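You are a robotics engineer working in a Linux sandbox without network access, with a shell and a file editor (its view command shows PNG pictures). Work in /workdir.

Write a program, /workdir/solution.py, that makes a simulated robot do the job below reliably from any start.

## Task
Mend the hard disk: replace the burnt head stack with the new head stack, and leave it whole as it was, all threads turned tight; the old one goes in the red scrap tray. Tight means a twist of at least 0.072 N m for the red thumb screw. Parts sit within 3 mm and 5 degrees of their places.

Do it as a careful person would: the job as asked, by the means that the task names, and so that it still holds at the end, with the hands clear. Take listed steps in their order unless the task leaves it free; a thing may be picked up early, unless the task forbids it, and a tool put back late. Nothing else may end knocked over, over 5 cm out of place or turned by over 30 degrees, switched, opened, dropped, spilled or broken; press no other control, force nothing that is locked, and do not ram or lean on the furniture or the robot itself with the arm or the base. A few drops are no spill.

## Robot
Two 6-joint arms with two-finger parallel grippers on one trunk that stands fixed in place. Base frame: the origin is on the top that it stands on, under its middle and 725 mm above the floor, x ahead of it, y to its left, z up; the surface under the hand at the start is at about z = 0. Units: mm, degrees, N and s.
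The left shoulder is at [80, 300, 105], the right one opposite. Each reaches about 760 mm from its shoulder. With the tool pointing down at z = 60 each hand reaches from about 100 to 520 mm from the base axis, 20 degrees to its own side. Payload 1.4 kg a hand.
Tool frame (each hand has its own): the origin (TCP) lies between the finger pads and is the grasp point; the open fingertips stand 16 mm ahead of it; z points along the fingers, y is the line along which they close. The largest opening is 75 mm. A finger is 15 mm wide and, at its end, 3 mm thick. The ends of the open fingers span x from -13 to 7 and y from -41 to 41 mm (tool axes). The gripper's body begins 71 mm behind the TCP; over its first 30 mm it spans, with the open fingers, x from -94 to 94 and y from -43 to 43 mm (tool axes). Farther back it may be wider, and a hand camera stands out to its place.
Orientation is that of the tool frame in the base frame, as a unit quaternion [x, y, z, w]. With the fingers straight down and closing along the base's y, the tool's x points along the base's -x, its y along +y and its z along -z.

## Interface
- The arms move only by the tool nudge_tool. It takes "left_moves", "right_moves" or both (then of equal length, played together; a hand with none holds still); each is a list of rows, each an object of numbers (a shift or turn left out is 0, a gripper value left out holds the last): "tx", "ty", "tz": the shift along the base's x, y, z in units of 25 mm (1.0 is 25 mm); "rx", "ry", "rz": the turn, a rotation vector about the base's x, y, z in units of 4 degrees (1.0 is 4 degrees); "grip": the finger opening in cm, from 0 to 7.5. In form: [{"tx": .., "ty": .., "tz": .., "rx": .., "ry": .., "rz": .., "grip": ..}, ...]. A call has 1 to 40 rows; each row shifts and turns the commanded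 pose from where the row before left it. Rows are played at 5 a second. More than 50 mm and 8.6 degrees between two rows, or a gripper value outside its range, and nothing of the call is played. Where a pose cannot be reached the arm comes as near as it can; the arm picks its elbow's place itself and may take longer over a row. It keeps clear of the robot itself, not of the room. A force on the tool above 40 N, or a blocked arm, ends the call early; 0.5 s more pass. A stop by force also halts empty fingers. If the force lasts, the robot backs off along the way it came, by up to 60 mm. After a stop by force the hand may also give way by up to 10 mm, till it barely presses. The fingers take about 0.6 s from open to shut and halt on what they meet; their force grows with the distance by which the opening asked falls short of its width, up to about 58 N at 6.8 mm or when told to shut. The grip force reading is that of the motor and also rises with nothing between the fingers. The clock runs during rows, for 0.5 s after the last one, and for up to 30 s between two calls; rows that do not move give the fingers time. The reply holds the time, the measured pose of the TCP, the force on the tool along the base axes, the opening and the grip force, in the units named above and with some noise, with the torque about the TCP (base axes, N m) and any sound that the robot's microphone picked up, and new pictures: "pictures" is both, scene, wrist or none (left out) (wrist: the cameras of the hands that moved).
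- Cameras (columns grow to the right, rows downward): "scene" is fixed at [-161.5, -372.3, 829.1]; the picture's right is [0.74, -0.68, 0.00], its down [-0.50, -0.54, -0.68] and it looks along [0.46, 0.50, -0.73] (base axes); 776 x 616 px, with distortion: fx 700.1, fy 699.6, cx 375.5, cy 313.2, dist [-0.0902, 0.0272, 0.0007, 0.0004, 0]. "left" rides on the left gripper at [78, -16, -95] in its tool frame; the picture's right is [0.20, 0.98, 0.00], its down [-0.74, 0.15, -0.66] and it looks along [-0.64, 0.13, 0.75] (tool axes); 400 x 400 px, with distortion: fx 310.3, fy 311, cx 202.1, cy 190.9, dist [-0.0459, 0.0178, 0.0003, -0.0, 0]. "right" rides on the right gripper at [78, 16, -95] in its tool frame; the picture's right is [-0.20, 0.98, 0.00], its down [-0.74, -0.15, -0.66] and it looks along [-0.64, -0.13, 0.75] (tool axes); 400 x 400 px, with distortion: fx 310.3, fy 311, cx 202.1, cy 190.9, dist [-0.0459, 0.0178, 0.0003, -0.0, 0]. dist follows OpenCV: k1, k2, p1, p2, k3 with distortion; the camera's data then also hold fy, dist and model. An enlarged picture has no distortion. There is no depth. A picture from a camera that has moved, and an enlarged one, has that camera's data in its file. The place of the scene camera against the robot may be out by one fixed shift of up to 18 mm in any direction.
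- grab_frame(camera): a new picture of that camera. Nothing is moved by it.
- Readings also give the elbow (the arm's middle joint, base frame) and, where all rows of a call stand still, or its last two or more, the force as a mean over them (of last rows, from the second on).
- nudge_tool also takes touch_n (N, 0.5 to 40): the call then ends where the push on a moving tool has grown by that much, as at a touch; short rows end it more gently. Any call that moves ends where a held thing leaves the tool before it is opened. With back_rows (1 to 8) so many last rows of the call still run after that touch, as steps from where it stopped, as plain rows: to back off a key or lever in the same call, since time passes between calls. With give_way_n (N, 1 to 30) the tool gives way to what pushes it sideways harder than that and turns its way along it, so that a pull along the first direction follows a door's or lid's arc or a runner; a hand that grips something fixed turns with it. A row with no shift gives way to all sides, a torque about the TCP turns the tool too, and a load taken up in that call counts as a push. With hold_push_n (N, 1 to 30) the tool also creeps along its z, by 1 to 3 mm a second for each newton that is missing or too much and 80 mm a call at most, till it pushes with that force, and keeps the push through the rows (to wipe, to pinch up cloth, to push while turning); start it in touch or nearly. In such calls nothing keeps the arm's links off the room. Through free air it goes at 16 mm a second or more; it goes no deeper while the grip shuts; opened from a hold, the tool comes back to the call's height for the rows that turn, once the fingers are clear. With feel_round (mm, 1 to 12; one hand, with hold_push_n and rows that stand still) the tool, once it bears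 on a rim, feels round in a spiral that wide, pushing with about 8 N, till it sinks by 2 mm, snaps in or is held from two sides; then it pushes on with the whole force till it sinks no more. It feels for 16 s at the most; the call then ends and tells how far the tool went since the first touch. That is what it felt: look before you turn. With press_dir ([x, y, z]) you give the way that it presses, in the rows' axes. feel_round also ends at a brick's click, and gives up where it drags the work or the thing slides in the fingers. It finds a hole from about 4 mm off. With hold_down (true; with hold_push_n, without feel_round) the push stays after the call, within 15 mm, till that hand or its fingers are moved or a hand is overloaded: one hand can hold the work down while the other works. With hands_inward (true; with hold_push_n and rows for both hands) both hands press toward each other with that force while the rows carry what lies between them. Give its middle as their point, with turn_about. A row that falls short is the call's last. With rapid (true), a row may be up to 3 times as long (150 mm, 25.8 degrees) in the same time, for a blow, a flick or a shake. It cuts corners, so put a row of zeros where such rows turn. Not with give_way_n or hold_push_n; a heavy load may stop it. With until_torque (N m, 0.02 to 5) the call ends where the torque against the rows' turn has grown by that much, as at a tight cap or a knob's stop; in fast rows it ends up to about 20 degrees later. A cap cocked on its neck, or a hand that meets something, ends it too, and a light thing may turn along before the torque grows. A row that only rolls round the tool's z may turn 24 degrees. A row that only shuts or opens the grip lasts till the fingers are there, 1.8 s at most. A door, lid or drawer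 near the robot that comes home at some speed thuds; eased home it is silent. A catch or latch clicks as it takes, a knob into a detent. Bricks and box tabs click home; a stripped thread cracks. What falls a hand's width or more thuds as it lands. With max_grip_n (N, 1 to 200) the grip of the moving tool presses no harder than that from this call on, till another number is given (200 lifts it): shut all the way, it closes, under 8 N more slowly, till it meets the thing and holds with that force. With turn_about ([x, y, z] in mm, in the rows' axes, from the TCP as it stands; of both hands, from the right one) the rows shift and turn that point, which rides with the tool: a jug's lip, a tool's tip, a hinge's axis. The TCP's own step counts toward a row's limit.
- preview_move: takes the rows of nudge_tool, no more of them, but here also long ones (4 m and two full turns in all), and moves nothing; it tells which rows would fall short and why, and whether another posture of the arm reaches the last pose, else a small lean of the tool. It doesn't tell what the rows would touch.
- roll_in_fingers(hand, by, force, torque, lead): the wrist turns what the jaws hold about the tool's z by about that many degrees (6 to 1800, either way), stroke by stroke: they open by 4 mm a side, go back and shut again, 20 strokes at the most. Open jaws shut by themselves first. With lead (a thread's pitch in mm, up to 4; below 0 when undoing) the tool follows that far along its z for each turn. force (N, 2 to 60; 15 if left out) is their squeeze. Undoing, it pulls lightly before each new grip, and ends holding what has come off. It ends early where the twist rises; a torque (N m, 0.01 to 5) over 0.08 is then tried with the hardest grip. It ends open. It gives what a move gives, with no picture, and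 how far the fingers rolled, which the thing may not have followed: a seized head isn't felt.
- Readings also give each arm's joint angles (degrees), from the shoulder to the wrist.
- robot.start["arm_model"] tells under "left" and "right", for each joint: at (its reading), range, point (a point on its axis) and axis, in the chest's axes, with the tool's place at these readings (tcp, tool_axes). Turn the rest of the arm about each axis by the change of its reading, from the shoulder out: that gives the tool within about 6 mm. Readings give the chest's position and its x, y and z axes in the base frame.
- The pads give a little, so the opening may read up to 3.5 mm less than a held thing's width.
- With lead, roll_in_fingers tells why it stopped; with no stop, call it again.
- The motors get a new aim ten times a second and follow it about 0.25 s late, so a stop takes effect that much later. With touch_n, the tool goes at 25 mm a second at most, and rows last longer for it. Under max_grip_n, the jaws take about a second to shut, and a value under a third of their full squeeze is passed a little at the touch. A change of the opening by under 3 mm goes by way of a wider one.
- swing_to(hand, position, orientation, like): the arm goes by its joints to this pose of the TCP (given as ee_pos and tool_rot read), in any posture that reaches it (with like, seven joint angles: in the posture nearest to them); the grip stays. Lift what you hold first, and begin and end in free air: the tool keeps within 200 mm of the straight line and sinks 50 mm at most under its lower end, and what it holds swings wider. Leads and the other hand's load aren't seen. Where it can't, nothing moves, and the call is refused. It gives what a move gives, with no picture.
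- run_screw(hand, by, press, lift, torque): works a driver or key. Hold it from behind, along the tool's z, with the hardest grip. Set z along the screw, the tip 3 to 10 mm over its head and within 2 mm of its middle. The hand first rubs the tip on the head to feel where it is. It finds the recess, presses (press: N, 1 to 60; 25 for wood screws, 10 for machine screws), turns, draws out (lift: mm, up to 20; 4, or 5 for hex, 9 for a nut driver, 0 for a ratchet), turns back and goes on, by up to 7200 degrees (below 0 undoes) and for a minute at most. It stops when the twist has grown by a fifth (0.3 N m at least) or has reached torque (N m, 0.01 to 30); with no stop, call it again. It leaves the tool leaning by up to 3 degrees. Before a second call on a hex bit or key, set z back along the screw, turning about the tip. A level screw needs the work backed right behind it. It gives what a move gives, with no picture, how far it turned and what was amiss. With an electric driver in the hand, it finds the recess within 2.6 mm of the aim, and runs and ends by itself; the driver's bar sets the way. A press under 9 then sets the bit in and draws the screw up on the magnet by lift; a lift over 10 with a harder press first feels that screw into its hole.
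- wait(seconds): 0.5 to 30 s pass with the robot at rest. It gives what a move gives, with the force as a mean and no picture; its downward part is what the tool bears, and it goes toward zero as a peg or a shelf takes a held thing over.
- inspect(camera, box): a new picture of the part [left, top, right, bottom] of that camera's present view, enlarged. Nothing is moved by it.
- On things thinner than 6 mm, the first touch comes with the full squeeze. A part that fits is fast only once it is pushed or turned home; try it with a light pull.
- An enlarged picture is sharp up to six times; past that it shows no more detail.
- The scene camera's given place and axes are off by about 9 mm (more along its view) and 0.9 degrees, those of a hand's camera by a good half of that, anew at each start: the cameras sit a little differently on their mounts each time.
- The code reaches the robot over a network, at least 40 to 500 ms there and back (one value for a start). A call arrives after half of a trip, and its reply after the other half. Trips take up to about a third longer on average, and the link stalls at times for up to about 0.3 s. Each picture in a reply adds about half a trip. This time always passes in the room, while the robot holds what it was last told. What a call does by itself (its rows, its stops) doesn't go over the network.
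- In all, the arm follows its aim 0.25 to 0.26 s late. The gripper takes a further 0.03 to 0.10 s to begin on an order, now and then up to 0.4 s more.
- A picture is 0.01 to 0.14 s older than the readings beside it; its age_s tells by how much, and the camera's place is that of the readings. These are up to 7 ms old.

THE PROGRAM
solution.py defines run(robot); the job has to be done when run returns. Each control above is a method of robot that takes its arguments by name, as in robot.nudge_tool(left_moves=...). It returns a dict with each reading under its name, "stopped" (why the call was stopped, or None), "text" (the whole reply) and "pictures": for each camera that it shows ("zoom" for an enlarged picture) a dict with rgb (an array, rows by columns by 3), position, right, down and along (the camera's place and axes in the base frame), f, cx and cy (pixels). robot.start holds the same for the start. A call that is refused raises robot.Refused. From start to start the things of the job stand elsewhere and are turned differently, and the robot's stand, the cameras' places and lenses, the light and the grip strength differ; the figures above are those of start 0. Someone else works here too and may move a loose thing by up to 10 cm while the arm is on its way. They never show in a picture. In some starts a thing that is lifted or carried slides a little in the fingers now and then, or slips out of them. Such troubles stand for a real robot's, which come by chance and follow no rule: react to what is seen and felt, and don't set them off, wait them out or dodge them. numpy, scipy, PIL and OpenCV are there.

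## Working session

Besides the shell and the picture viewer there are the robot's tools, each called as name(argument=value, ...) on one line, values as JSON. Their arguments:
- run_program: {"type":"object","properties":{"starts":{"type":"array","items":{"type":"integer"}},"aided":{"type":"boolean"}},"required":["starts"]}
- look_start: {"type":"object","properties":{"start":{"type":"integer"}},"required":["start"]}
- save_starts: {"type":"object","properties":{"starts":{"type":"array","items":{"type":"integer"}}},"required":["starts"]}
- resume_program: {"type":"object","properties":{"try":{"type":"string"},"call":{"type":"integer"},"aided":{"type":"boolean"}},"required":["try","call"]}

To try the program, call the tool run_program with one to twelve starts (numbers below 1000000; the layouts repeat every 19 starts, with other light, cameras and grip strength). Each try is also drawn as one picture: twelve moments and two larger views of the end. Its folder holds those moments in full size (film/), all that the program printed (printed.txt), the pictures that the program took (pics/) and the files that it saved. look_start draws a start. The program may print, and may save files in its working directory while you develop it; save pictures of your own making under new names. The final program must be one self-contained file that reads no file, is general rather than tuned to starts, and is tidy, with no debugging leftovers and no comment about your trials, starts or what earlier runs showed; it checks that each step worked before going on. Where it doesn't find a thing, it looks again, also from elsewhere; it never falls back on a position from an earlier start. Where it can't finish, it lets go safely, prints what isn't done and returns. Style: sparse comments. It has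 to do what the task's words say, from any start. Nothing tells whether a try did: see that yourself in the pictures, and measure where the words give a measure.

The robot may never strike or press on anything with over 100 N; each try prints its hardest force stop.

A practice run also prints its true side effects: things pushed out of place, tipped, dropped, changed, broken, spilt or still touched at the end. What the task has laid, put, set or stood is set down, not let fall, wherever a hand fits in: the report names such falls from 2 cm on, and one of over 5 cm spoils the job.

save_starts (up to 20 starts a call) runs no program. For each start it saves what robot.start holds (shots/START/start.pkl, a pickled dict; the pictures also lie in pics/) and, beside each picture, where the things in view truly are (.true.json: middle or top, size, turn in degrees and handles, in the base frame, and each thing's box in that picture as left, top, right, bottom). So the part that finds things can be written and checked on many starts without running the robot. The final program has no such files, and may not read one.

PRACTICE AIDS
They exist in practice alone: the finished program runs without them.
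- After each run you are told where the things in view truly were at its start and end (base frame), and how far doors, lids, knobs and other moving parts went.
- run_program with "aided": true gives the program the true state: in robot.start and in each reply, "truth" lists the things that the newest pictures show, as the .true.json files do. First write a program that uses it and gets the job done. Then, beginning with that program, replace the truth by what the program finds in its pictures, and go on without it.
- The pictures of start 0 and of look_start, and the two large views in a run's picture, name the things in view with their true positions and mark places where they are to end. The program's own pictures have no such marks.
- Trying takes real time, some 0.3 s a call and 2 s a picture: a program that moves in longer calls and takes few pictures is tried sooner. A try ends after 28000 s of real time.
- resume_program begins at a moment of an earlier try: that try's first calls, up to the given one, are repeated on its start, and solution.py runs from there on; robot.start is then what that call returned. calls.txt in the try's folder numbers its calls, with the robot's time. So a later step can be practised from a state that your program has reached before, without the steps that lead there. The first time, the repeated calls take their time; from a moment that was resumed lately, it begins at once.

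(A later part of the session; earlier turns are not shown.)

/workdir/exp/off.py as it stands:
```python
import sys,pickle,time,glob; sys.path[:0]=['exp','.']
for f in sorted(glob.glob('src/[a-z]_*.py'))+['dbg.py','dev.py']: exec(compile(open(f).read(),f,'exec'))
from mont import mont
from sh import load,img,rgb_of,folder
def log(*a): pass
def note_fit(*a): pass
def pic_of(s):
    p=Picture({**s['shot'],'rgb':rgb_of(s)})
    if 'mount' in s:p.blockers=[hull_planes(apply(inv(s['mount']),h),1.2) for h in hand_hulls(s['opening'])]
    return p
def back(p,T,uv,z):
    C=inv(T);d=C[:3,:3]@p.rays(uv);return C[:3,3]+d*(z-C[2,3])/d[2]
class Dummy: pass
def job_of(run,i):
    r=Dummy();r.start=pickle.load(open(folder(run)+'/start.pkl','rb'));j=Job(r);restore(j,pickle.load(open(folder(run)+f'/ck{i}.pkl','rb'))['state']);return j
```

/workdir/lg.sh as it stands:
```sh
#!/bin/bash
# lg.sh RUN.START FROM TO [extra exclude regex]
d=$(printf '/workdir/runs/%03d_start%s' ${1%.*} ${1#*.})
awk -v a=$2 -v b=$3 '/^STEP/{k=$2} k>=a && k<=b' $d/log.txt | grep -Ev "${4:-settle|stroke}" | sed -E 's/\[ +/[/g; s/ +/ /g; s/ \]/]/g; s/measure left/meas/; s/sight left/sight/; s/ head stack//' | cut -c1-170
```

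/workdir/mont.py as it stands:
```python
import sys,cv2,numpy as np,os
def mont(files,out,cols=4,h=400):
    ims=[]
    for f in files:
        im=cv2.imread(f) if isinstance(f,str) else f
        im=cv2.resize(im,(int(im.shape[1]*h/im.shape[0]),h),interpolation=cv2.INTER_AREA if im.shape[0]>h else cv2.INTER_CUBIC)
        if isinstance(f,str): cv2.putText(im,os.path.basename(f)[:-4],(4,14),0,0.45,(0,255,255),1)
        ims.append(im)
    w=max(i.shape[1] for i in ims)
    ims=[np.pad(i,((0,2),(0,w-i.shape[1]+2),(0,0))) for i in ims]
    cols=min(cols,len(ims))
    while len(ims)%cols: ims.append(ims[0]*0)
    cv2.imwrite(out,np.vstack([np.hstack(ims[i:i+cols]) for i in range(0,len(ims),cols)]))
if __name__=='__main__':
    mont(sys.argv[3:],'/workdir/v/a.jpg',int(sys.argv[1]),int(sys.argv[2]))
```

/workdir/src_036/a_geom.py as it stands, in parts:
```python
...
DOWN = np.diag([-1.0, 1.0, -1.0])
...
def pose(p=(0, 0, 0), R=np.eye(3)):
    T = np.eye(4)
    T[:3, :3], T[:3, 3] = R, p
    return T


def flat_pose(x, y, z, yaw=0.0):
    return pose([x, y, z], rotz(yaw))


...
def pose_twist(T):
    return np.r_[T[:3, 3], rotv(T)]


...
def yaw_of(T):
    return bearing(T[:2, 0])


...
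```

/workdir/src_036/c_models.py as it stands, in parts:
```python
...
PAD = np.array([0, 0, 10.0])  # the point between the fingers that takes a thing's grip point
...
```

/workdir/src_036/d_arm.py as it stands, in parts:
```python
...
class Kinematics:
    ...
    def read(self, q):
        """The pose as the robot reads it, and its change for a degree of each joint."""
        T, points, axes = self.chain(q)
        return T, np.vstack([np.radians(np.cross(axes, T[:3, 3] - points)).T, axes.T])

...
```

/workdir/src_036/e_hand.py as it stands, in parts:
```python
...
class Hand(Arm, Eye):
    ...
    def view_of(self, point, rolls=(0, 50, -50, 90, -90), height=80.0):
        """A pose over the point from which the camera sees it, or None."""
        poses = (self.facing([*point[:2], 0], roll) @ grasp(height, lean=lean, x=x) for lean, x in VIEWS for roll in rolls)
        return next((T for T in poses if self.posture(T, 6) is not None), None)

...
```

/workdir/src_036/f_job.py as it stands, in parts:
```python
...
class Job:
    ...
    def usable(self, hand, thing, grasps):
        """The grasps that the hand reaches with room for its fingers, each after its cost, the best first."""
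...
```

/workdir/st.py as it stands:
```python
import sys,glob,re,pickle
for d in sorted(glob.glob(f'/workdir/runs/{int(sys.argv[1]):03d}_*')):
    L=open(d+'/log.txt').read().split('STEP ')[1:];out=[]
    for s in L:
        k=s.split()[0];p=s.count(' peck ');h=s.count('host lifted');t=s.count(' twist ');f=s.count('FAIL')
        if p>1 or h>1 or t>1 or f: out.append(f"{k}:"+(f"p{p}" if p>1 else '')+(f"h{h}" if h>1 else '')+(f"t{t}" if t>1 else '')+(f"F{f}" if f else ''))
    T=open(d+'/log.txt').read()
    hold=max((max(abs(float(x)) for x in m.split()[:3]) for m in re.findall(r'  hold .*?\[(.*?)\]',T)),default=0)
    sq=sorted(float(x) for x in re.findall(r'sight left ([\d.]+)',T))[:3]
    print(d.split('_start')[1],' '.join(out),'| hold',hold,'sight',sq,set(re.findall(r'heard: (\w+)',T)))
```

```bash
cd /workdir; python3 st.py 36; ./lg.sh 36.223 11 11 'stroke|settle' | cut -c1-150 | head -70; ./lg.sh 36.216 16 16 'settle|sight|hold' | cut -c1-150; ./lg.sh 36.213 16 16 'settle|sight|hold' | cut -c1-150
```

```text
212  | hold 0.69 sight [0.7, 0.73, 0.82] {'snap', 'pop'}
213  | hold 0.67 sight [0.71, 0.71, 0.75] {'snap', 'pop'}
214  | hold 0.93 sight [0.7, 0.71, 0.73] {'snap', 'pop'}
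215 14:p2 | hold 1.42 sight [0.7, 0.79, 0.8] {'snap', 'pop'}
216 14:p2 | hold 0.86 sight [0.71, 0.72, 0.73] {'snap', 'pop'}
217  | hold 1.13 sight [0.77, 0.81, 0.81] {'snap', 'pop'}
218  | hold 0.69 sight [0.72, 0.73, 0.73] {'snap', 'pop'}
219  | hold 1.21 sight [0.75, 0.83, 0.84] {'snap', 'pop'}
220 11:F1 | hold 1.18 sight [0.71, 0.72, 0.72] {'snap', 'pop'}
221  | hold 1.89 sight [0.72, 0.73, 0.74] {'snap', 'pop'}
222  | hold 0.69 sight [0.68, 0.7, 0.75] {'snap', 'pop'}
223 11:F8 | hold 0.94 sight [0.72, 0.73, 0.76] {'pop'}
STEP 11 fit the magnet calls 396 clock None #119
 meas magnet 1.0 106 [-0.25 0.07 0.37 -0.68 -0.06 1.26] #120
 meas magnet 0.19 27 [9.83 -2.36 -7.59 12.49 21.68 17.64] #121
FAIL fit the magnet the magnet is not seen where it was #121
 meas magnet 0.45 38 [20.61 -11.76 16.55 64.04 -17.27 3.14] #122
 spot magnet [(0.89, [191.0, 97.0]), (0.83, [200.0, 117.0]), (0.83, [190.0, 90.0]), (0.82, [185.0, 106.0]), (0.8, [200.0, 109.0])] #123
 meas magnet 0.68 76 [3.65 -7.14 -2.26 -9.41 6.18 3.36] #124
 meas magnet 0.53 58 [4.44 -0.01 -4.18 0.25 2.25 1.03] #125
 meas magnet 0.71 79 [3.09 -1.44 -2.4 -9.46 6.01 1.5] #126
 meas magnet 0.72 81 [6.1 -6.51 2.32 -9.53 5.86 -0.13] #127
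 meas magnet 0.58 63 [5.49 -7.82 -5.64 0.89 1.5 1.47] #128
ways 0 [] #128
FAIL fit the magnet no hand can move the magnet to a free spot #129
 meas magnet 0.68 76 [-3.29 -8.8 -1.04 -0.47 9.77 5.53] #130
 spot magnet [(0.83, [191.0, 118.0]), (0.83, [189.0, 93.0]), (0.81, [198.0, 118.0]), (0.79, [189.0, 100.0]), (0.79, [191.0, 102.0])] #131
 meas magnet 0.66 65 [1.14 0.11 -6.34 2.12 -11.26 -0.05] #132
 meas magnet 0.7 78 [-0.71 4.49 -2.67 -5.24 16.42 1.89] #133
 meas magnet 0.63 78 [-4.14 -1.04 2.04 -0.54 8.86 0.29] #134
 meas magnet 0.7 78 [-0.32 -2.52 -2.16 -5.14 16.45 2.66] #135
 meas magnet 0.62 61 [0.57 16.73 4.1 -1.18 -15.98 0.47] #136
ways 0 [] #136
FAIL fit the magnet no hand can move the magnet to a free spot #137
 meas magnet 0.67 75 [-0.41 3.41 -0.44 0.15 -0.59 -1.35] #138
 spot magnet [(0.85, [190.0, 119.0]), (0.83, [188.0, 98.0]), (0.82, [199.0, 119.0]), (0.81, [190.0, 109.0]), (0.78, [190.0, 101.0])] #139
 meas magnet 0.59 59 [-0.35 0.6 4.74 1.66 15.66 0.44] #140
 meas magnet 0.68 75 [-0.24 -0.25 -2.2 -5.04 15.93 2.86] #141
 meas magnet 0.63 77 [0.24 0.62 -0.9 -0.38 7.93 0.46] #142
 meas magnet 0.62 62 [3.64 -8.81 9.85 2.55 2.53 0.03] #143
 meas magnet 0.59 58 [1.69 -16.66 0.05 1.99 -0.39 0.13] #144
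ways 0 [] #144
FAIL fit the magnet no hand can move the magnet to a free spot #145
 meas magnet 0.69 77 [0.17 3.83 0.47 -0. -0.34 -0.2] #146
 spot magnet [(0.8, [190.0, 118.0]), (0.8, [188.0, 99.0]), (0.78, [199.0, 118.0]), (0.78, [190.0, 106.0]), (0.78, [187.0, 71.0])] #147
 meas magnet 0.59 59 [3.94 -0.66 10.69 1.78 2.33 0.28] #148
 meas magnet 0.68 76 [-0.33 -0.97 -1.98 -5.32 15.46 1.14] #149
 meas magnet 0.6 73 [1.93 2.03 -3.04 -1.1 7.45 -0.15] #150
 meas magnet 0.61 60 [-1.42 12.66 6.91 -0.49 -9.56 0.54] #151
 meas magnet 0.69 78 [1.22 8.77 -0.66 -0.27 15.6 3.29] #152
ways 0 [] #152
FAIL fit the magnet no hand can move the magnet to a free spot #153
 meas magnet 0.76 65 [4.14 5.36 -0.29 0.38 2.57 14.81] #154
 spot magnet [(0.87, [190.0, 118.0]), (0.82, [190.0, 110.0]), (0.8, [190.0, 102.0]), (0.8, [190.0, 122.0]), (0.79, [199.0, 119.0])] #155
 meas magnet 0.62 61 [3.32 0.39 9.08 0.18 1.99 0.63] #156
 meas magnet 0.61 60 [-3.33 7.6 9.03 -0.37 -1.86 0.62] #157
 meas magnet 0.59 58 [-1.82 14.06 6.5 -1.62 -6.04 0.31] #158
 meas magnet 0.64 63 [-2.04 -3.73 8.46 -0.13 -2.37 5.66] #159
 meas magnet 0.64 77 [1.04 0.36 -1.59 -1.79 7.13 -0.8] #160
 spot magnet [(0.91, [276.0, 38.0]), (0.9, [284.0, 38.0]), (0.87, [241.0, 29.0]), (0.86, [295.0, 43.0]), (0.86, [233.0, 34.0])] #166
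 measure scene magnet 0.63 61 [-8.48 -11.95 1.13 2.33 -1.44 4.73] #167
 measure scene magnet 0.58 57 [-2.56 -8.42 2.29 2.27 -1.62 -1.37] #168
 measure scene magnet 0.64 72 [-9.48 -15.57 -2. -0.7 -2.68 0.67] #169
 measure scene magnet 0.59 60 [0.28 -0.87 -0.47 1.38 -0.03 1.41] #170
 measure scene magnet 0.7 68 [0.65 0.33 0.54 -0.89 -2.86 4.12] #171
 spot magnet [(0.61, [347.0, 250.0]), (0.6, [345.0, 261.0]), (0.58, [347.0, 242.0]), (0.57, [338.0, 244.0]), (0.54, [298.0, 257.0])] #172
 meas magnet 0.69 44 [0.8 11.45 5.68 1.25 -23.62 0.86] #173
 meas magnet 0.7 43 [2.46 2.83 5.29 2.82 -18.07 -6.89] #174
 meas magnet 0.58 55 [-3.91 -11.99 0.32 0.41 4. -0.42] #175
 meas magnet 0.69 49 [-12.46 9.96 6.44 8.46 20.15 6.62] #176
 meas magnet 0.58 62 [-1.7 -0.9 3.56 0.21 -0.42 0.83] #177
 spot magnet [(0.62, [460.0, 328.0]), (0.6, [461.0, 243.0]), (0.6, [461.0, 252.0]), (0.58, [373.0, 302.0]), (0.56, [461.0, 259.0])] #178
 meas magnet 0.65 55 [18.99 -10.6 2.35 2.49 -6.57 3.73] #179
 meas magnet 0.67 70 [8.46 6.16 1.24 0.14 -6.7 -9.59] #180
 meas magnet 0.64 68 [8.79 -1.53 1.27 0.11 -6.72 -9.13] #181
 meas magnet 0.5 64 [3.03 0.75 -1.6 -0.14 -1.29 1.21] #182
 meas magnet 0.76 51 [12.2 -2.81 1.63 0.01 -6.01 -6.85] #183
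 meas magnet 0.63 68 [-2.4 5.7 -21.38 -1.83 22.1 9.83] #184
 spot magnet [(0.77, [503.0, 174.0]), (0.72, [507.0, 183.0]), (0.64, [503.0, 166.0]), (0.63, [490.0, 318.0]), (0.61, [496.0, 328.0])] #185
 meas magnet 0.83 75 [-13.74 2.36 -0.81 -1.51 -1.93 11.63] #186
ways 0 [] #186
FAIL fit the magnet no hand can move the magnet to a free spot #187
STEP 16 fit and tighten screw 4 calls 881 clock 1647.1 #276
 span (np.int64(-110), np.int64(115)) #276
 meas screw 4 0.79 126 [-3.09 -0.47 1.27 0.16 -0.22 0.] #277
 meas screw 4 0.84 134 [0.2 -0.87 -0.66 -0.11 0.09 0.] #278
 meas screw 4 0.91 144 [-0.18 0.25 0.43 0.04 0.05 -0.] #279
 meas screw 4 0.9 143 [-0.11 0.33 -0.32 -0.02 -0.02 0.] #280
 close screw 4 14.5 13.5 28.0 [0.76 -0.14 17.1] #280
 peck [0. 0. 0.] [-0.45 0.08 1.53 -0.25 0.64 0.17] -3.17 #285
 home [-0.44 -0.11 0.39 0.07 0.13 0.] #286
 meas screw 4 0.86 136 [-0.31 0.12 -0.31 0.05 -0.35 0.] #288
 rise screw 4 [-0.31 0.11 2.71] 3.02 #288
 stroke [-1.95 1.57 -0.61] True #288
 stroke [-0.94 0.1 1.16] True #288
 stroke [1.16 -0.62 0.41] True #288
 stroke [-0.79 0.48 -0.31] True #288
 stroke [-0.28 -0.84 0.08] True #288
 stroke [1.59 0.25 -0.76] True #288
 stroke [-0.1 0.13 1.57] True #288
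 stroke [0.43 -1.1 -0.55] True #288
 stroke [-0.13 1.11 -0.94] True #288
 stroke [-0.29 -0.37 1.21] False #288
 stroke [0.05 -1.03 0.3] False #288
 meas screw 4 0.86 136 [-0.29 0.02 -0.07 0.14 -0.13 0.] #290
 rise screw 4 [-0.29 0.01 -0.07] 0.0 #290
 twist 23 [1.11 1.53 1.56 1.28 0.71 0.58] #290
END clock 1840.5 cpu 92.98 #290
STEP 16 fit and tighten screw 4 calls 766 clock 1585.6 #193
 span (np.int64(-115), np.int64(110)) #193
 meas screw 4 0.79 125 [-1.88 -1.43 1.37 0.18 -0.29 0.] #194
 meas screw 4 0.81 129 [-0.21 0.42 -0.2 -0.02 0.08 -0.] #195
 meas screw 4 0.87 138 [-0.08 0.32 0.14 -0.04 0.12 -0.] #196
 meas screw 4 0.9 143 [0.17 -0.17 -0.03 -0. 0. -0.] #197
 close screw 4 14.5 13.8 27.5 [-0.73 0.11 15.94] #197
 peck [0. 0. 0.] [-0.29 0.32 1.14 -0. 0.67 0.03] -3.56 #202
 home [0.17 0.06 -0.14 -0.01 0.17 0.08] #203
 meas screw 4 0.86 136 [0.14 0.14 -0.16 0.01 -0.17 0.] #205
 rise screw 4 [0.14 0.14 2.86] 3.02 #205
 stroke [-2.06 -0.25 0.07] True #205
 stroke [-0.9 -0.74 0.48] True #205
 stroke [0.33 -0.46 0.7] True #205
 stroke [-0.26 -0.37 -0.1] True #205
 stroke [-0.76 -0.05 -0.87] True #205
 stroke [0.89 0.2 0.19] True #205
 stroke [-0.27 0.3 -0.17] True #205
 stroke [-0.33 -0.85 -0.24] True #205
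 stroke [0.32 1.29 0.32] True #205
 stroke [0.04 0.14 0.29] False #205
 stroke [0.04 -0.6 -0.47] False #205
 meas screw 4 0.87 138 [-0.05 0.15 0.1 -0.05 -0.15 0.] #207
 rise screw 4 [-0.05 0.16 0.1] 0.0 #207
 twist 23 [1.39 1.23 1.48 1.13 0.52 0.56] #207
END clock 1787.2 cpu 56.46 #207
```

View /workdir/runs/036_start223/film.png

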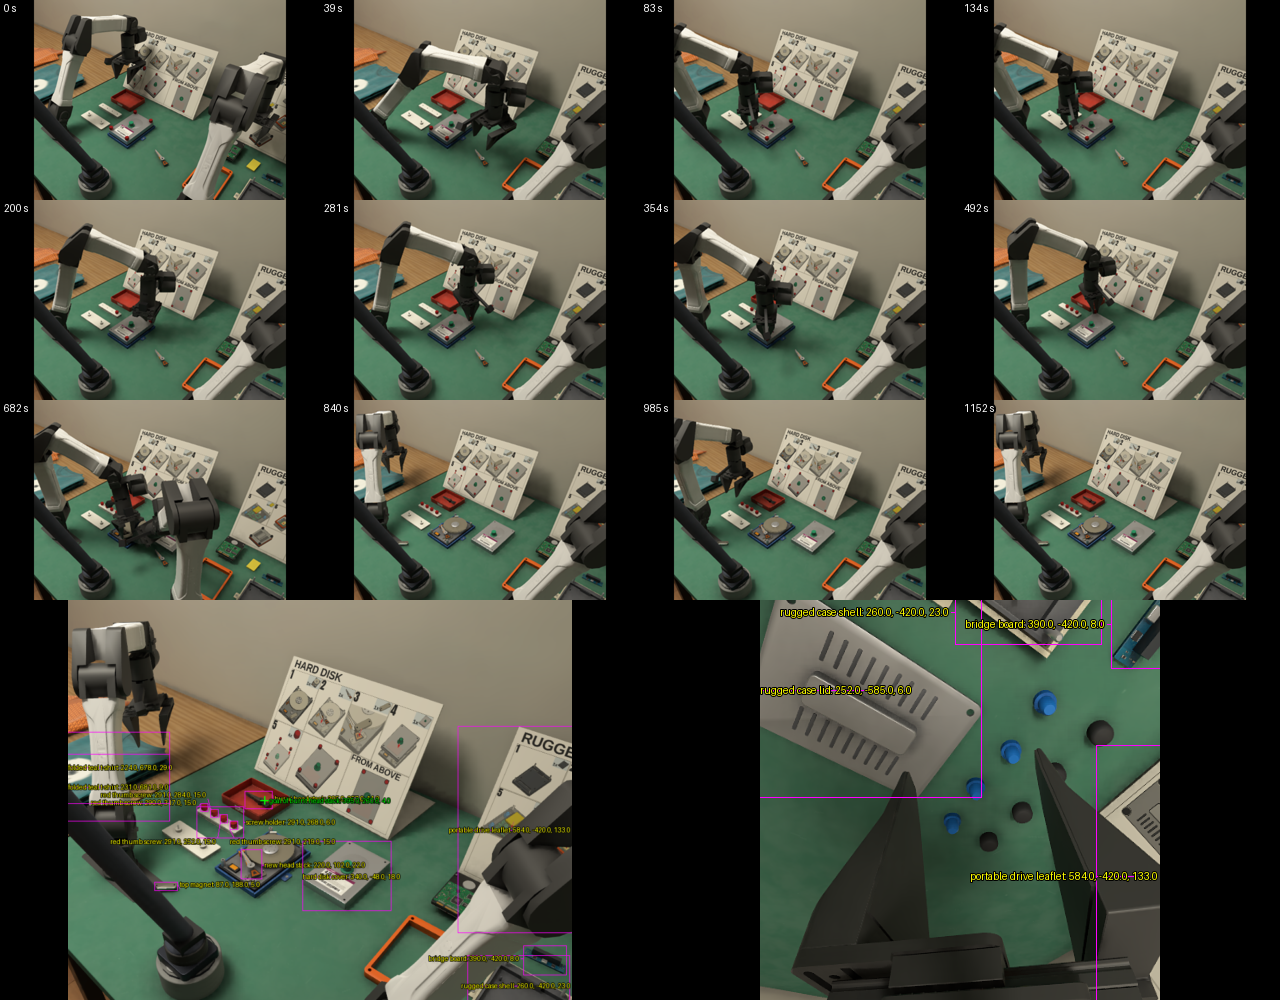

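```bash
cd /workdir && python3 sh.py 4 400 36.223 120 121 123p 124 161p 162p 163p 186; sed -n '/^def find_edges/,$p' src/b_vision.py; sed -n '1,/^class Shape/p' src/b_vision.py; cat exp/t_mc.py
```

```text
def find_edges(pic, uv, normal, kind, reach):
    """Offset along each normal of the best edge of its kind, and how clear that edge is."""
    s = np.arange(-reach - 2, reach + 3, dtype=np.float32)
    line = (uv[:, None] + normal[:, None] * s[:, None]).astype(np.float32)
    aside = (normal[:, None, ::-1] * [1.5, -1.5]).astype(np.float32)
    colour = sum(cv2.remap(pic.smooth, line + k * aside, None, cv2.INTER_LINEAR,
                           borderMode=cv2.BORDER_REPLICATE) for k in (-1, 0, 1)) / 3
    slope = norm(colour[:, 2:] - colour[:, :-2], axis=2)
    low, mid, high = slope[:, :-2], slope[:, 1:-1], slope[:, 2:]
    sharp = mid / (norm(colour[:, 2:-2], axis=2) + 30)
    fits = pic.contrast(kind[:, None], line[:, 2:-2], normal[:, None] * 2.5).clip(0)
    score = np.where(kind[:, None] == ANY, 1, fits) * sharp / (sharp + 0.08) * ((mid >= low) & (mid > high))
    i = np.arange(len(uv))
    k = (score * (1 - 0.4 * (s[2:-2] / reach) ** 2)).argmax(1)
    bend = np.maximum(2 * mid[i, k] - low[i, k] - high[i, k], 1e-6)
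    return s[2:-2][k] + np.clip((high[i, k] - low[i, k]) / bend / 2, -0.5, 0.5), score[i, k]


def search(pic, shape, T, cov, tries=1200):
    """Coarse random search for the pose whose outline stands out best."""
    _, uv, normal, kind, flow = shape.edges(pic, T)
    rng = np.random.default_rng(0)
    if len(uv) < 8:
        return T
    pick = rng.permutation(len(uv))[:160]
    uv, normal, flow = (a[pick].astype(np.float32) for a in (uv, normal, flow))
    best, root = np.zeros((1, 6)), np.linalg.cholesky(cov + 1e-9 * np.eye(6))
    blur = np.median(norm(flow @ root, axis=(1, 2)))
    while blur > 1.5:
        x = best[rng.integers(len(best), size=tries)] + rng.normal(size=(tries, 6)) @ root.T
        x[:len(best)] = best
        at = uv + (x.astype(np.float32) @ flow.reshape(-1, 6).T).reshape(tries, -1, 2)
        reach = rng.uniform(2, 2.5 + blur / 3, (len(uv), 1)).astype(np.float32)
        score = (pic.contrast(kind[pick], at, normal * reach) * pic.holds(at)).mean(1)
        best = x[np.argsort(-score)[:10]]
        root, blur, tries = root * 0.55, blur * 0.55, max(400, tries * 2 // 3)
    return T @ twist_pose(best[0])


def plan_view(pic, camera, grid, blur):
    """The picture's features at a grid of points, and which of them it shows."""
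    P = apply(inv(camera), grid)
    uv, sigma = pic.project(P).astype(np.float32), blur * pic.f / max(np.median(P[..., 2]), 100)
    maps = [cv2.remap(cv2.GaussianBlur(f, (0, 0), sigma), uv, None, cv2.INTER_LINEAR, borderMode=cv2.BORDER_REPLICATE)
            for f in pic.features]
    return maps, pic.holds(uv)


def peaks(scores, count):
    for _ in range(count):
        i, j = np.unravel_index(scores.argmax(), scores.shape)
        yield scores[i, j], i, j
        scores[max(0, i - 8):i + 9, max(0, j - 8):j + 9] = -1


def sweep(pic, camera, shape, centre, half, rest):
    """The places within a square where the shape's outline stands out best, each with its score."""
    cell, middle = max(0.8, shape.radius / 28), apply(rest, shape.middle)
    origin, n, pad = np.r_[centre[:2], middle[2]], int(half / cell), 45
    steps = np.arange(-n - pad, n + pad + 1) * cell
    maps, shown = plan_view(pic, camera, origin + np.stack(np.meshgrid(steps, steps, 0, indexing="ij"), -1)[:, :, 0], 0.4 * cell)

    @functools.cache
    def response(kind, way):
        dx, dy, _ = 1.2 * heading(22.5 * way)
        inner, outer = (cv2.warpAffine(maps[abs(kind) - 1], np.array([[1, 0, k * dy], [0, 1, k * dx]]), shown.shape,
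                                       borderMode=cv2.BORDER_REPLICATE) for k in (1, -1))
        step = abs(inner - outer) if kind == ANY else (inner - outer) * (1 if kind > 0 else -1)
        return step.clip(-0.3, 1) * shown

    def cells(uv):
        rays = pic.rays(uv) @ camera[:3, :3].T
        return (camera[:3, 3] - origin + rays * (origin[2] - camera[2, 3]) / rays[:, 2:])[:, :2] / cell

    def placed(i, j, yaw):
        return flat_pose(*(origin[:2] + np.array([i, j]) * cell), middle[2], yaw) @ pose(-middle) @ rest

    yaws, size = np.arange(0, 360, 5), 2 * n + 1
    scores = np.zeros((len(yaws), size, size), np.float32)
    for score, yaw in zip(scores, yaws):
        _, uv, normal, kind, _ = shape.edges(pic, inv(camera) @ placed(0, 0, yaw), anywhere=True)
        at = cells(uv)
        ways = np.rint(bearing((cells(uv + normal[:, ::-1] * [-1, 1]) - at).T) / 22.5 + 4).astype(int) % 16
        at = (np.rint(at).astype(int) + pad).clip(0, 2 * pad)
        some = range(0, len(uv), max(1, len(uv) // 120))
        for k in some:
            score += response(int(kind[k]), int(ways[k]))[at[k, 0]:, at[k, 1]:][:size, :size]
        score /= max(len(some), 1)
    return [(score, placed(i - n, j - n, yaws[scores[:, i, j].argmax()])) for score, i, j in peaks(scores.max(0), 3)]


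def red_blobs(pic, camera, centre, half):
    """The places within a square that are red in a patch as big as a screw's head, each with its score."""
    cell, pad = 1.5, 20
    steps = np.arange(-half / cell - pad, half / cell + pad) * cell
    grid = np.stack(np.meshgrid(centre[0] + steps, centre[1] + steps, 10, indexing="ij"), -1)[:, :, 0]
    maps, shown = plan_view(pic, camera, grid, 0.6)
    red = np.float32((maps[RED - 1] > 2) & shown)
    blobs = 1.6 * (cv2.GaussianBlur(red, (0, 0), 2.5) - cv2.GaussianBlur(red, (0, 0), 7))
    return [(score, pose(grid[i + pad, j + pad])) for score, i, j in peaks(blobs[pad:-pad, pad:-pad], 6)]


class Fit:
    """The pose of a shape in a camera's frame, from pictures taken at one place."""

    def __init__(self, pics, shape, T, cov, coarse=True, tries=1200):
        guess, prior = T, np.linalg.inv(cov + 1e-9 * np.eye(6))
        if coarse:
            T = search(pics[0], shape, T, cov, tries)
        self.shape, self.info, self.share, self.count, self.matches = shape, np.zeros((6, 6)), 0.0, 0, []
        for reach in (7, 4, 3):
            self.matches = []
            for pic in pics:
                keep, uv, normal, kind, flow = shape.edges(pic, T)
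                if len(keep):
                    offset, score = find_edges(pic, uv, normal, kind, reach)
                    self.matches.append((keep, offset, score, np.einsum("ni,nij->nj", normal, flow), uv, normal, pic))
            if not self.matches:
                break
            keep, offset, score, J = (np.concatenate([m[i] for m in self.matches]) for i in range(4))
            x, away = np.zeros(6), pose_twist(inv(guess) @ T)
            for width in np.geomspace(reach, max(0.6, reach / 6), 6):
                miss = offset - J @ x
                weight = np.where(score > 0.15, score, 0) / (1 + (miss / width) ** 2) ** 2
                self.info = (J.T * weight) @ J
                x = np.linalg.solve(self.info + prior, (J.T * weight) @ offset - prior @ away)
            T = T @ twist_pose(x)
            good = (score > 0.2) & (abs(offset - J @ x) < 1.5)
            self.share, self.count = good.mean(), good.sum()
        self.T, self.cov = T, np.linalg.inv(self.info + prior)
        self.quality = self.share * min(1, self.count / 40)


# ---------------------------------------------------------------- fitting shapes to pictures

# What grows across an edge toward its inside; a minus sign means that it falls.
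RED, GREEN, BLUE, LIGHT, ANY = 1, 2, 3, 4, 5


class Picture:
    """An undistorted picture with its colour features, scaled so that 1 is a clear step."""

    def __init__(self, shot):
        self.rgb = np.ascontiguousarray(shot["rgb"]).astype(np.uint8)
        self.f, self.centre = shot["f"], np.array([shot["cx"], shot["cy"]]) - 0.5
        axes = np.array([shot["right"], shot["down"], shot["along"]]).T
        self.given = pose(shot["position"], Rotation.from_matrix(axes).as_matrix())
        self.size = np.array(self.rgb.shape[1::-1])
        self.blockers = []
        self.smooth = cv2.GaussianBlur(self.rgb.astype(np.float32), (0, 0), 0.8)
        r, g, b = cv2.split(self.smooth)
        total = r + g + b + 24
        light = np.log(total) / 0.25
        self.features = np.stack([np.maximum((r - g) / total / 0.1, 0.4), (g - np.maximum(r, b)) / total / 0.05,
                                  (b - g) / total / 0.1, light, light])

    def project(self, P):
        return P[..., :2] / np.maximum(P[..., 2:], 1) * self.f + self.centre

    def rays(self, uv):
        d = (np.asarray(uv, float) - self.centre) / self.f
        return np.concatenate([d, np.ones_like(d[..., :1])], -1)

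    def holds(self, uv, margin=0):
        return ((uv >= margin) & (uv <= self.size - 1 - margin)).all(-1)

    def feature(self, kind, uv):
        u = np.clip(np.rint(uv[..., 0]).astype(np.int32), 0, self.size[0] - 1)
        v = np.clip(np.rint(uv[..., 1]).astype(np.int32), 0, self.size[1] - 1)
        return self.features[abs(kind) - 1, v, u]

    def contrast(self, kind, uv, reach):
        step = self.feature(kind, uv - reach) - self.feature(kind, uv + reach)
        return np.clip(np.where(kind == ANY, abs(step), np.sign(kind) * step), -0.3, 1)


def hull_planes(points, grow=0.0):
    planes = np.unique(ConvexHull(points).equations.round(4), axis=0)
    planes[:, 3] -= grow
    return planes


def hidden(X, eye, solids):
    """Which points have a convex solid between them and the eye."""
    out = np.zeros(len(X), bool)
    for planes in solids:
        start = X @ planes[:, :3].T + planes[:, 3]
        slope = planes[:, :3] @ eye + planes[:, 3] - start
        t = -start / np.where(abs(slope) < 1e-9, 1e-9, slope)
        out |= np.where(slope < 0, t, 0).max(1).clip(0) < np.where(slope < 0, 1, t).min(1).clip(None, 1)
    return out


class Shape:
exec(open('exp/off.py').read())
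rng=np.random.default_rng(0)
name=sys.argv[1];step={'magnet':11,'new':10,'cover':12,'new1':1}[name];name=name.rstrip('1')
for run in ['28.101','28.27','28.115','31.202','31.203','31.204','31.206','31.207','31.209','31.211','31.201','29.2018']:
    j=job_of(run,step);t=getattr(j,name);T0=t.T;n=0;bad=[];direct=0;nv=0
    if step==1: T0=flat_pose(*T0[:2,3],0,yaw_of(T0))
    while n<40:
        t.T=flat_pose(*(T0[:3,3]+rng.uniform(40,100)*heading(rng.uniform(0,360)))[:2],0,yaw_of(T0)+rng.uniform(-25,25))
        if len(sys.argv)>2: t.T=t.T@pose([0,0,3.3],rotm([0,rng.choice([-57,57]),0]))
        P=apply(t.T,t.shape.rows[:,:3])
        if min(o.distance(P) for o in j.things if o is not t and o.T is not None and not o.host)<5: continue
        if norm(P[:,:2],axis=1).min()<60 or norm(P[:,:2]-[60,300],axis=1).min()<65: continue
        n+=1
        nv+=all(h.view_of(t.middle) is None for h in (j.left,j.right))
        f=j.usable(j.left,t,t.fitting)
        if f and f[0][0]<1.2: direct+=1;continue
        if not any(j.usable(h,t,t.moving) for h in (j.left,j.right)): bad.append((*t.T[:2,3].round().astype(int).tolist(),round(yaw_of(t.T))))
    print(run,T0[:2,3].round(),'direct',direct,'noview',nv,'bad',len(bad),bad[:5],flush=True)
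```

View /workdir/v/a.jpg

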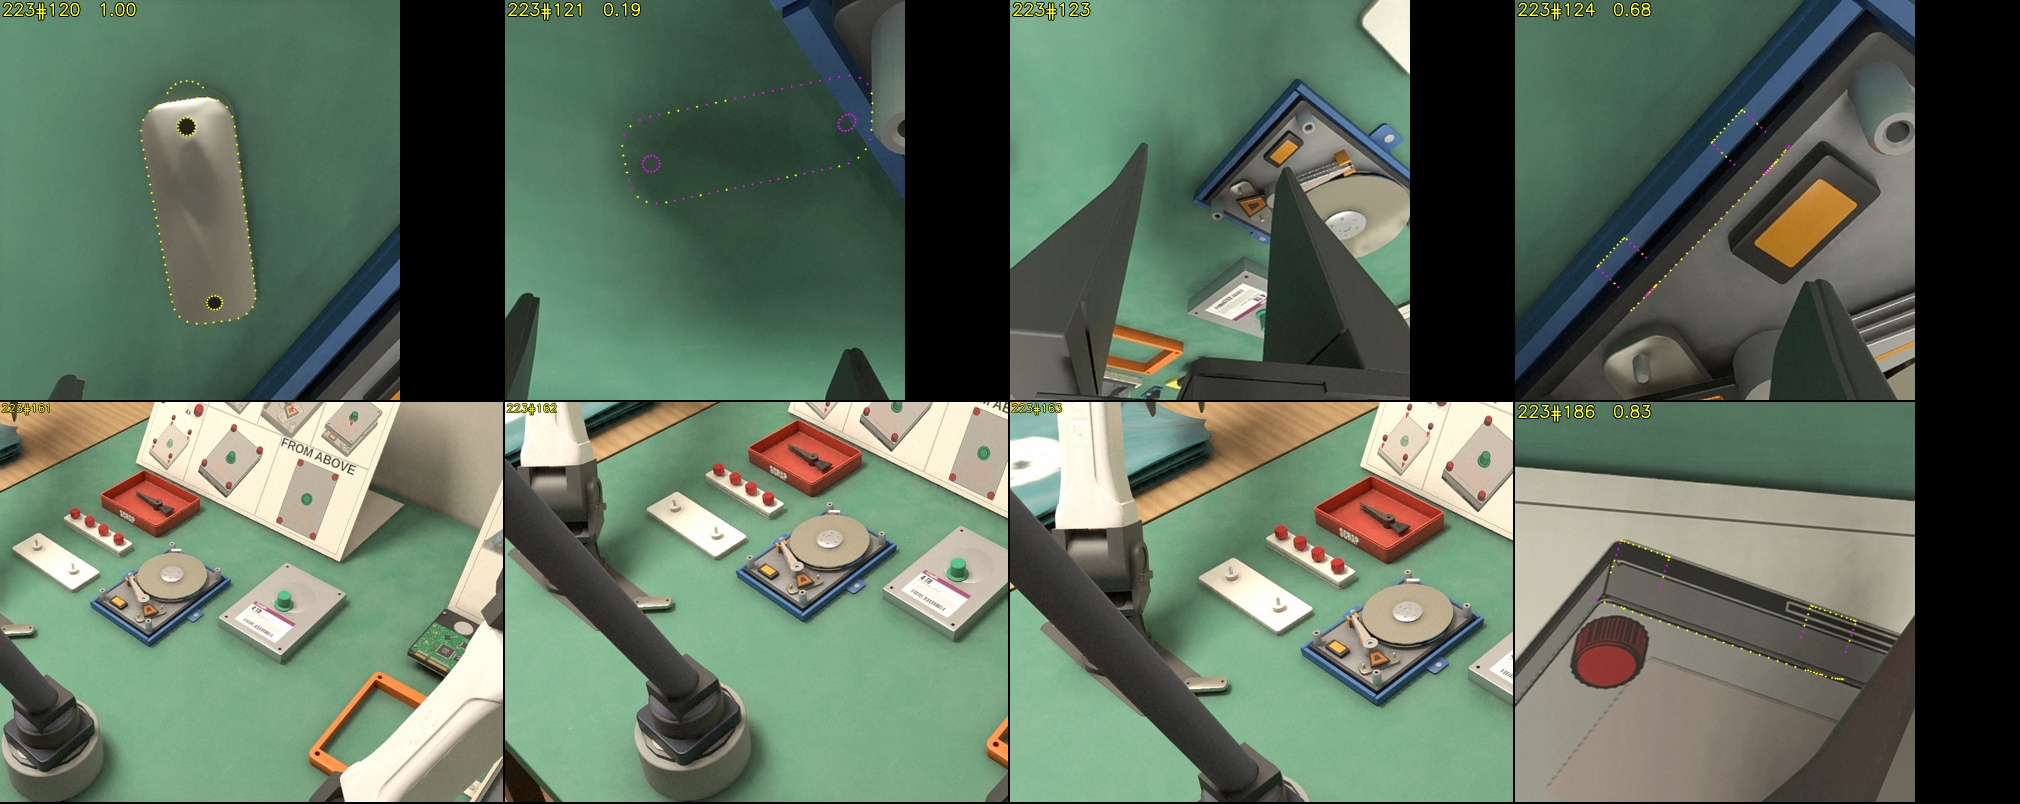

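```bash
cd /workdir && grep -l "FAIL fit the magnet" runs/*/log.txt; cat > /tmp/a.py <<'E'
exec(open('exp/off.py').read())
j=job_of('36.223',11);t=j.magnet;print(j.disk.T[:3,3],t.T[:3,3],yaw_of(t.T))
t.T=flat_pose(*(np.array([87,188,0])+j.disk.T[:3,3]-[260,100,0])[:2],0,-114+159)
for h in (j.left,j.right): print(h.side,h.view_of(t.middle) is not None,[(round(c,2),pose_twist(g@pose(PAD,DOWN))[3:].round()) for c,g in j.usable(h,t,t.moving)])
for n in range(212,224):
    j=job_of(f'36.{n}',10);print(n,j.disk.T[:2,3].round(),[(t.T[:2,3].round().tolist(),round(yaw_of(t.T))) for t in (j.magnet,j.cover,j.new)])
E
python3 /tmp/a.py; ./lg.sh 36.220 11 11 'stroke|settle' | cut -c1-150 | head -24
```

```text
runs/028_start106/log.txt
runs/028_start115/log.txt
runs/028_start117/log.txt
runs/028_start27/log.txt
runs/029_start2018/log.txt
runs/029_start3045/log.txt
runs/029_start4056/log.txt
runs/029_start6058/log.txt
runs/029_start8011/log.txt
runs/029_start9018/log.txt
runs/031_start203/log.txt
runs/036_start220/log.txt
runs/036_start223/log.txt
[262.92  87.7    0.  ] [149.82 105.07   0.31] 43.50711746767436
left True []
right True []
212 [258. 103.] [([150.0, 105.0], 159), ([180.0, -89.0], 24), ([275.0, -56.0], 127)]
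213 [308.  63.] [([180.0, 59.0], 69), ([299.0, -75.0], 0), ([195.0, 136.0], 69)]
214 [310.  51.] [([194.0, 44.0], 69), ([314.0, -90.0], 1), ([196.0, 131.0], 70)]
215 [208.   5.] [([331.0, -1.0], 69), ([210.0, -136.0], 0), ([105.0, 103.0], 94)]
216 [262.  16.] [([179.0, -74.0], 69), ([390.0, 329.0], 0), ([150.0, 105.0], 69)]
217 [309. 102.] [([180.0, 75.0], 69), ([314.0, -45.0], 0), ([196.0, 134.0], 69)]
218 [310.  40.] [([193.0, 45.0], 69), ([314.0, -105.0], 0), ([308.0, 167.0], -109)]
219 [270.  -0.] [([150.0, -74.0], 69), ([211.0, -149.0], 0), ([162.0, 104.0], 96)]
220 [313.  42.] [([195.0, 46.0], 68), ([315.0, -105.0], 0), ([197.0, 133.0], 69)]
221 [263.  53.] [([150.0, 60.0], 45), ([270.0, -90.0], 1), ([152.0, 119.0], -139)]
222 [255.   2.] [([345.0, -89.0], 68), ([225.0, -134.0], -1), ([150.0, 104.0], 68)]
223 [263.  88.] [([150.0, 105.0], 44), ([344.0, -60.0], 1), ([224.0, -103.0], 70)]
STEP 11 fit the magnet calls 455 clock None #130
 meas magnet 0.97 103 [-0.51 -0.16 -0.44 -0.91 -0.46 0.49] #131
 meas magnet 0.34 42 [15.59 -2.69 1.6 1.9 -0.54 13.37] #132
FAIL fit the magnet the magnet is not seen where it was #132
 meas magnet 0.17 27 [10.5 -21.83 2.38 0.27 0.24 4.6] #133
 spot magnet [(0.83, [250.0, 75.0]), (0.81, [234.0, 17.0]), (0.81, [237.0, 26.0]), (0.81, [208.0, 104.0]), (0.8, [237.0, 39.0])] #134
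 meas magnet 0.63 65 [-0.68 0.35 3.91 -0.44 0.63 -0.74] #135
 meas magnet 0.72 81 [14.01 0.71 1.59 -3.9 2.78 -2.16] #136
 meas magnet 0.71 80 [13.64 -1.47 -0.42 0.51 3.28 1.94] #137
 meas magnet 1.0 85 [-0.04 -0.04 -0.1 -0.32 1.26 -1.39] #138
ways 20 [0.03, 0.15, 0.18, 0.22, 0.41] #138
place left [0. 0. 10. 18.82 -0. 179.01] to [195. 45.] 68.73 #139
 meas magnet 0.96 109 [0.64 -0.52 0.21 -0.09 -0.19 0.37] #140
 meas magnet 0.99 117 [-0.67 -0.01 -0.01 -0.06 -0.09 -0.02] #141
 meas magnet 0.98 119 [0.81 0.03 0.25 0.15 0. -0.04] #142
 close magnet 41.5 40.8 53.0 [-0.45 0.71 9.42] #142
 hold magnet 0.98 96 [-0.24 0.79 -0.04 -0.07 -0.14 -0.12] 40.8 #143
 hold magnet 0.97 96 [-0.05 0. -0.05 -0.01 0.04 0.01] 40.8 #144
 down [-1.38 -0.31 -0.27] #144
 meas magnet 0.96 112 [-0.25 -0.13 0.62 -0.05 0.16 -0.46] #145
 meas magnet 0.96 103 [0.01 0.26 -0.53 -0.75 -0.6 0.54] #146
 meas magnet 0.98 123 [-0.08 0.23 0.18 0.02 0.44 -0.17] #147
 meas magnet 0.95 123 [0.28 -0.55 0.04 0.09 0.18 0.15] #148
 meas magnet 0.96 127 [-0.36 0.17 -0.1 -0.08 -0.6 -0.03] #149
```

```bash
cd /workdir && grep -h "^FAIL.*not seen where" runs/02[89]_*/log.txt runs/031*/log.txt runs/036*/log.txt | sed 's/#.*//' | sort | uniq -c; cat > /tmp/a.py <<'E'
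exec(open('exp/off.py').read())
j=job_of('36.223',11);t=j.magnet
for o in j.things:
    if o is not t:o.T=None
print('     ',*[f'{x:4d}' for x in range(60,240,20)])
for y in range(260,-261,-30):
    row=[]
    for x in range(60,240,20):
        s=''
        for yaw in (20,65,110,155):
            t.T=flat_pose(x,y,0,yaw);s+=next((h.side[0] for h in (j.left,j.right) if any(j.usable(h,t,[g]) for g in t.moving)),'.')
        row.append(s)
    print(f'{y:5d}',*row,flush=True)
E
time python3 /tmp/a.py
```

```text
      6 FAIL fit the magnet the magnet is not seen where it was 
      1 FAIL lay the new head stack ready the new head stack is not seen where it was 
        60   80  100  120  140  160  180  200  220
  260 .... .... .... .... .... .... llll llll llll
  230 .... .... .... .... .... .l.l llll llll llll
  200 .... .... .... .... llll llll llll llll llll
  170 llll llll llll llll llll llll llll llll llll
  140 llll llll llll llll llll llll llll llll llll
  110 llll llll llll llll llll llll llll llll llll
   80 lrlr llll llll llll llll llll llll llll llll
   50 .... lrlr llll llll llll llll llll llll llll
   20 .... .... lrlr llll llll llll llll llll llll
  -10 .... .... lrlr llll llll llll llll llll llll
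  -40 .... .... llll llll llll llll llll llll llll
  -70 .... .r.r llll llll llll llll llll llll llll
 -100 llll llll llll llll llll llll llll llll llll
 -130 llll llll llll llll llll llll llll llll llll
 -160 lrlr llll llll llll llll llll llll llll llll
 -190 rrrr rrrr rrrr lrlr lrlr llll llll llll llll
 -220 .... .... .... .r.r rrrr lrlr rrrr llll llll
 -250 .... .... .... .... .... r.r. rrrr rrrr llll
real	1m19.620s
user	1m19.101s
sys	0m0.129s
```

```bash
cd /workdir && grep -H "^FAIL.*not seen where" runs/02[89]_*/log.txt runs/031*/log.txt runs/036*/log.txt | sed 's/log.txt:FAIL.*was//'; cat sh.py
```

```text
runs/029_start9018/ #129
runs/031_start203/ #129
runs/031_start205/ #21
runs/036_start220/ #132
runs/036_start223/ #121
runs/036_start223/ #289
runs/036_start223/ #316
import pickle,sys,cv2,glob,numpy as np
from mont import mont
def folder(run):
    if '_' not in run: a,b=run.split('.');run=f'{int(a):03d}_start{b}'
    return f'/workdir/runs/{run}'
def load(run): return pickle.load(open(folder(run)+'/rec.pkl','rb'))
def rgb_of(s): return cv2.imdecode(s['jpg'],1)[:,:,::-1] if 'jpg' in s else s['shot']['rgb']
def img(s,i='',fits=(),k=2):
    im=np.clip(255*(rgb_of(s)[:,:,::-1]/255.)**.8,0,255).astype(np.uint8);im=cv2.resize(im,None,fx=k,fy=k,interpolation=cv2.INTER_CUBIC);t=''
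    for f in fits:
        t+=f" {f['quality']:.2f}"
        for p,o in zip(f['uv'],f['ok']): cv2.circle(im,tuple(int(round(a)) for a in ((p+.5)*k-.5)*16),26,(0,255,255) if o else (255,0,255),-1,cv2.LINE_AA,4)
    cv2.putText(im,f"{i} {s['tag']}{t}",(4,30),0,1.1,(0,0,0),5);cv2.putText(im,f"{i} {s['tag']}{t}",(4,30),0,1.1,(0,255,255),2);return im
if __name__=='__main__':
    # sh.py cols h  RUN.START idx... [RUN.START idx...]  (suffix p = plain)
    out=[]
    for a in sys.argv[3:]:
        if '.' in a or '_' in a: D=load(a);S=D['shots'];r=a.split('.')[-1];continue
        plain=a.endswith('p');a=a.rstrip('p')
        idx=list(range(len(S)))[slice(*[int(x) if x else None for x in a.split(':')])] if ':' in a else [int(a)%len(S)]
        out+=[img(S[i],f'{r}#{i}',[f for f in D.get('fits',[]) if f['n']==i and not plain]) for i in idx]
    mont(out,'/workdir/v/a.jpg',int(sys.argv[1]),int(sys.argv[2]))
```

```bash
cd /workdir && ./lg.sh 29.9018 11 11 'stroke|settle' | cut -c1-130 | head -16; ./lg.sh 31.203 11 11 'stroke|settle' | cut -c1-130 | head -12; python3 sh.py 4 400 36.220 134p 138 29.9018 131p 132 133 31.203 131p 132 133
```

```text
STEP 11 fit the magnet calls 409 clock None #127
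 meas magnet 0.89 101 [0.48 -0.48 0.76 0.09 -0.41 0.09] #128
 meas magnet 0.43 57 [-18.52 2.48 11.69 -2.67 5.04 2.58] #129
FAIL fit the magnet the magnet is not seen where it was #129
 meas magnet 0.1 21 [-23.31 0.28 2.96 -0.12 -0.18 -1.84] #130
 spot magnet [(0.78, [207.0, 78.0]), (0.74, [189.0, 85.0]), (0.73, [198.0, 79.0]), (0.68, [189.0, 21.0]), (0.66, [197.0, 46.0])] #
 meas magnet 0.65 73 [12.94 -5.53 -14.93 -1.03 -3.76 1.38] #132
 meas magnet 0.6 68 [5.19 -3.26 -13.96 -0.45 2.38 0.25] #133
 meas magnet 0.56 69 [1.47 -17.72 -9.02 -25.59 3.13 16.7] #134
 meas magnet 0.66 78 [1.66 6.53 -8.86 -0.82 9.75 0.34] #135
 meas magnet 0.64 76 [9.4 -3.38 -8.09 11.64 -7.61 20.05] #136
 spot magnet [(0.79, [189.0, 85.0]), (0.78, [206.0, 16.0]), (0.77, [219.0, 32.0]), (0.71, [324.0, 15.0]), (0.69, [57.0, 390.0])] #
 measure scene magnet 0.53 64 [0.15 0.27 0.27 -1.72 0.26 1.41] #143
 measure scene magnet 0.52 65 [-14.35 -2.01 -8.2 -15.14 2.8 -25.63] #144
 measure scene magnet 0.75 91 [-0.55 0.31 -0.14 3.23 6.52 -3.45] #145
 measure scene magnet 0.47 56 [-5.97 -0.26 1.78 7.06 6.27 -5.59] #146
STEP 11 fit the magnet calls 444 clock None #127
 meas magnet 0.98 103 [0.12 -1.31 -0.03 -0.64 -0.38 0.02] #128
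 meas magnet 0.02 11 [2.38 -1.08 -1.21 -0.02 0.01 -0.03] #129
FAIL fit the magnet the magnet is not seen where it was #129
 meas magnet 0.02 9 [4.91 -23.7 3.59 -0.15 0.07 -6.19] #130
 spot magnet [(0.78, [186.0, 37.0]), (0.75, [190.0, 29.0]), (0.73, [199.0, 26.0]), (0.7, [79.0, -39.0]), (0.7, [187.0, -2.0])] #13
 meas magnet 0.33 38 [5.11 -1.32 -5.94 23.92 -35.64 22.16] #132
 meas magnet 0.4 44 [-2.27 -0.33 -9.33 11.14 -2.92 -9.77] #133
 meas magnet 0.53 54 [-17.71 5.09 -5.57 -1.12 2.23 0.35] #134
 meas magnet 1.0 104 [0.47 -0.7 0.43 -0.06 0.18 1.82] #135
ways 0 [] #135
FAIL fit the magnet no hand can move the magnet to a free spot #136
```

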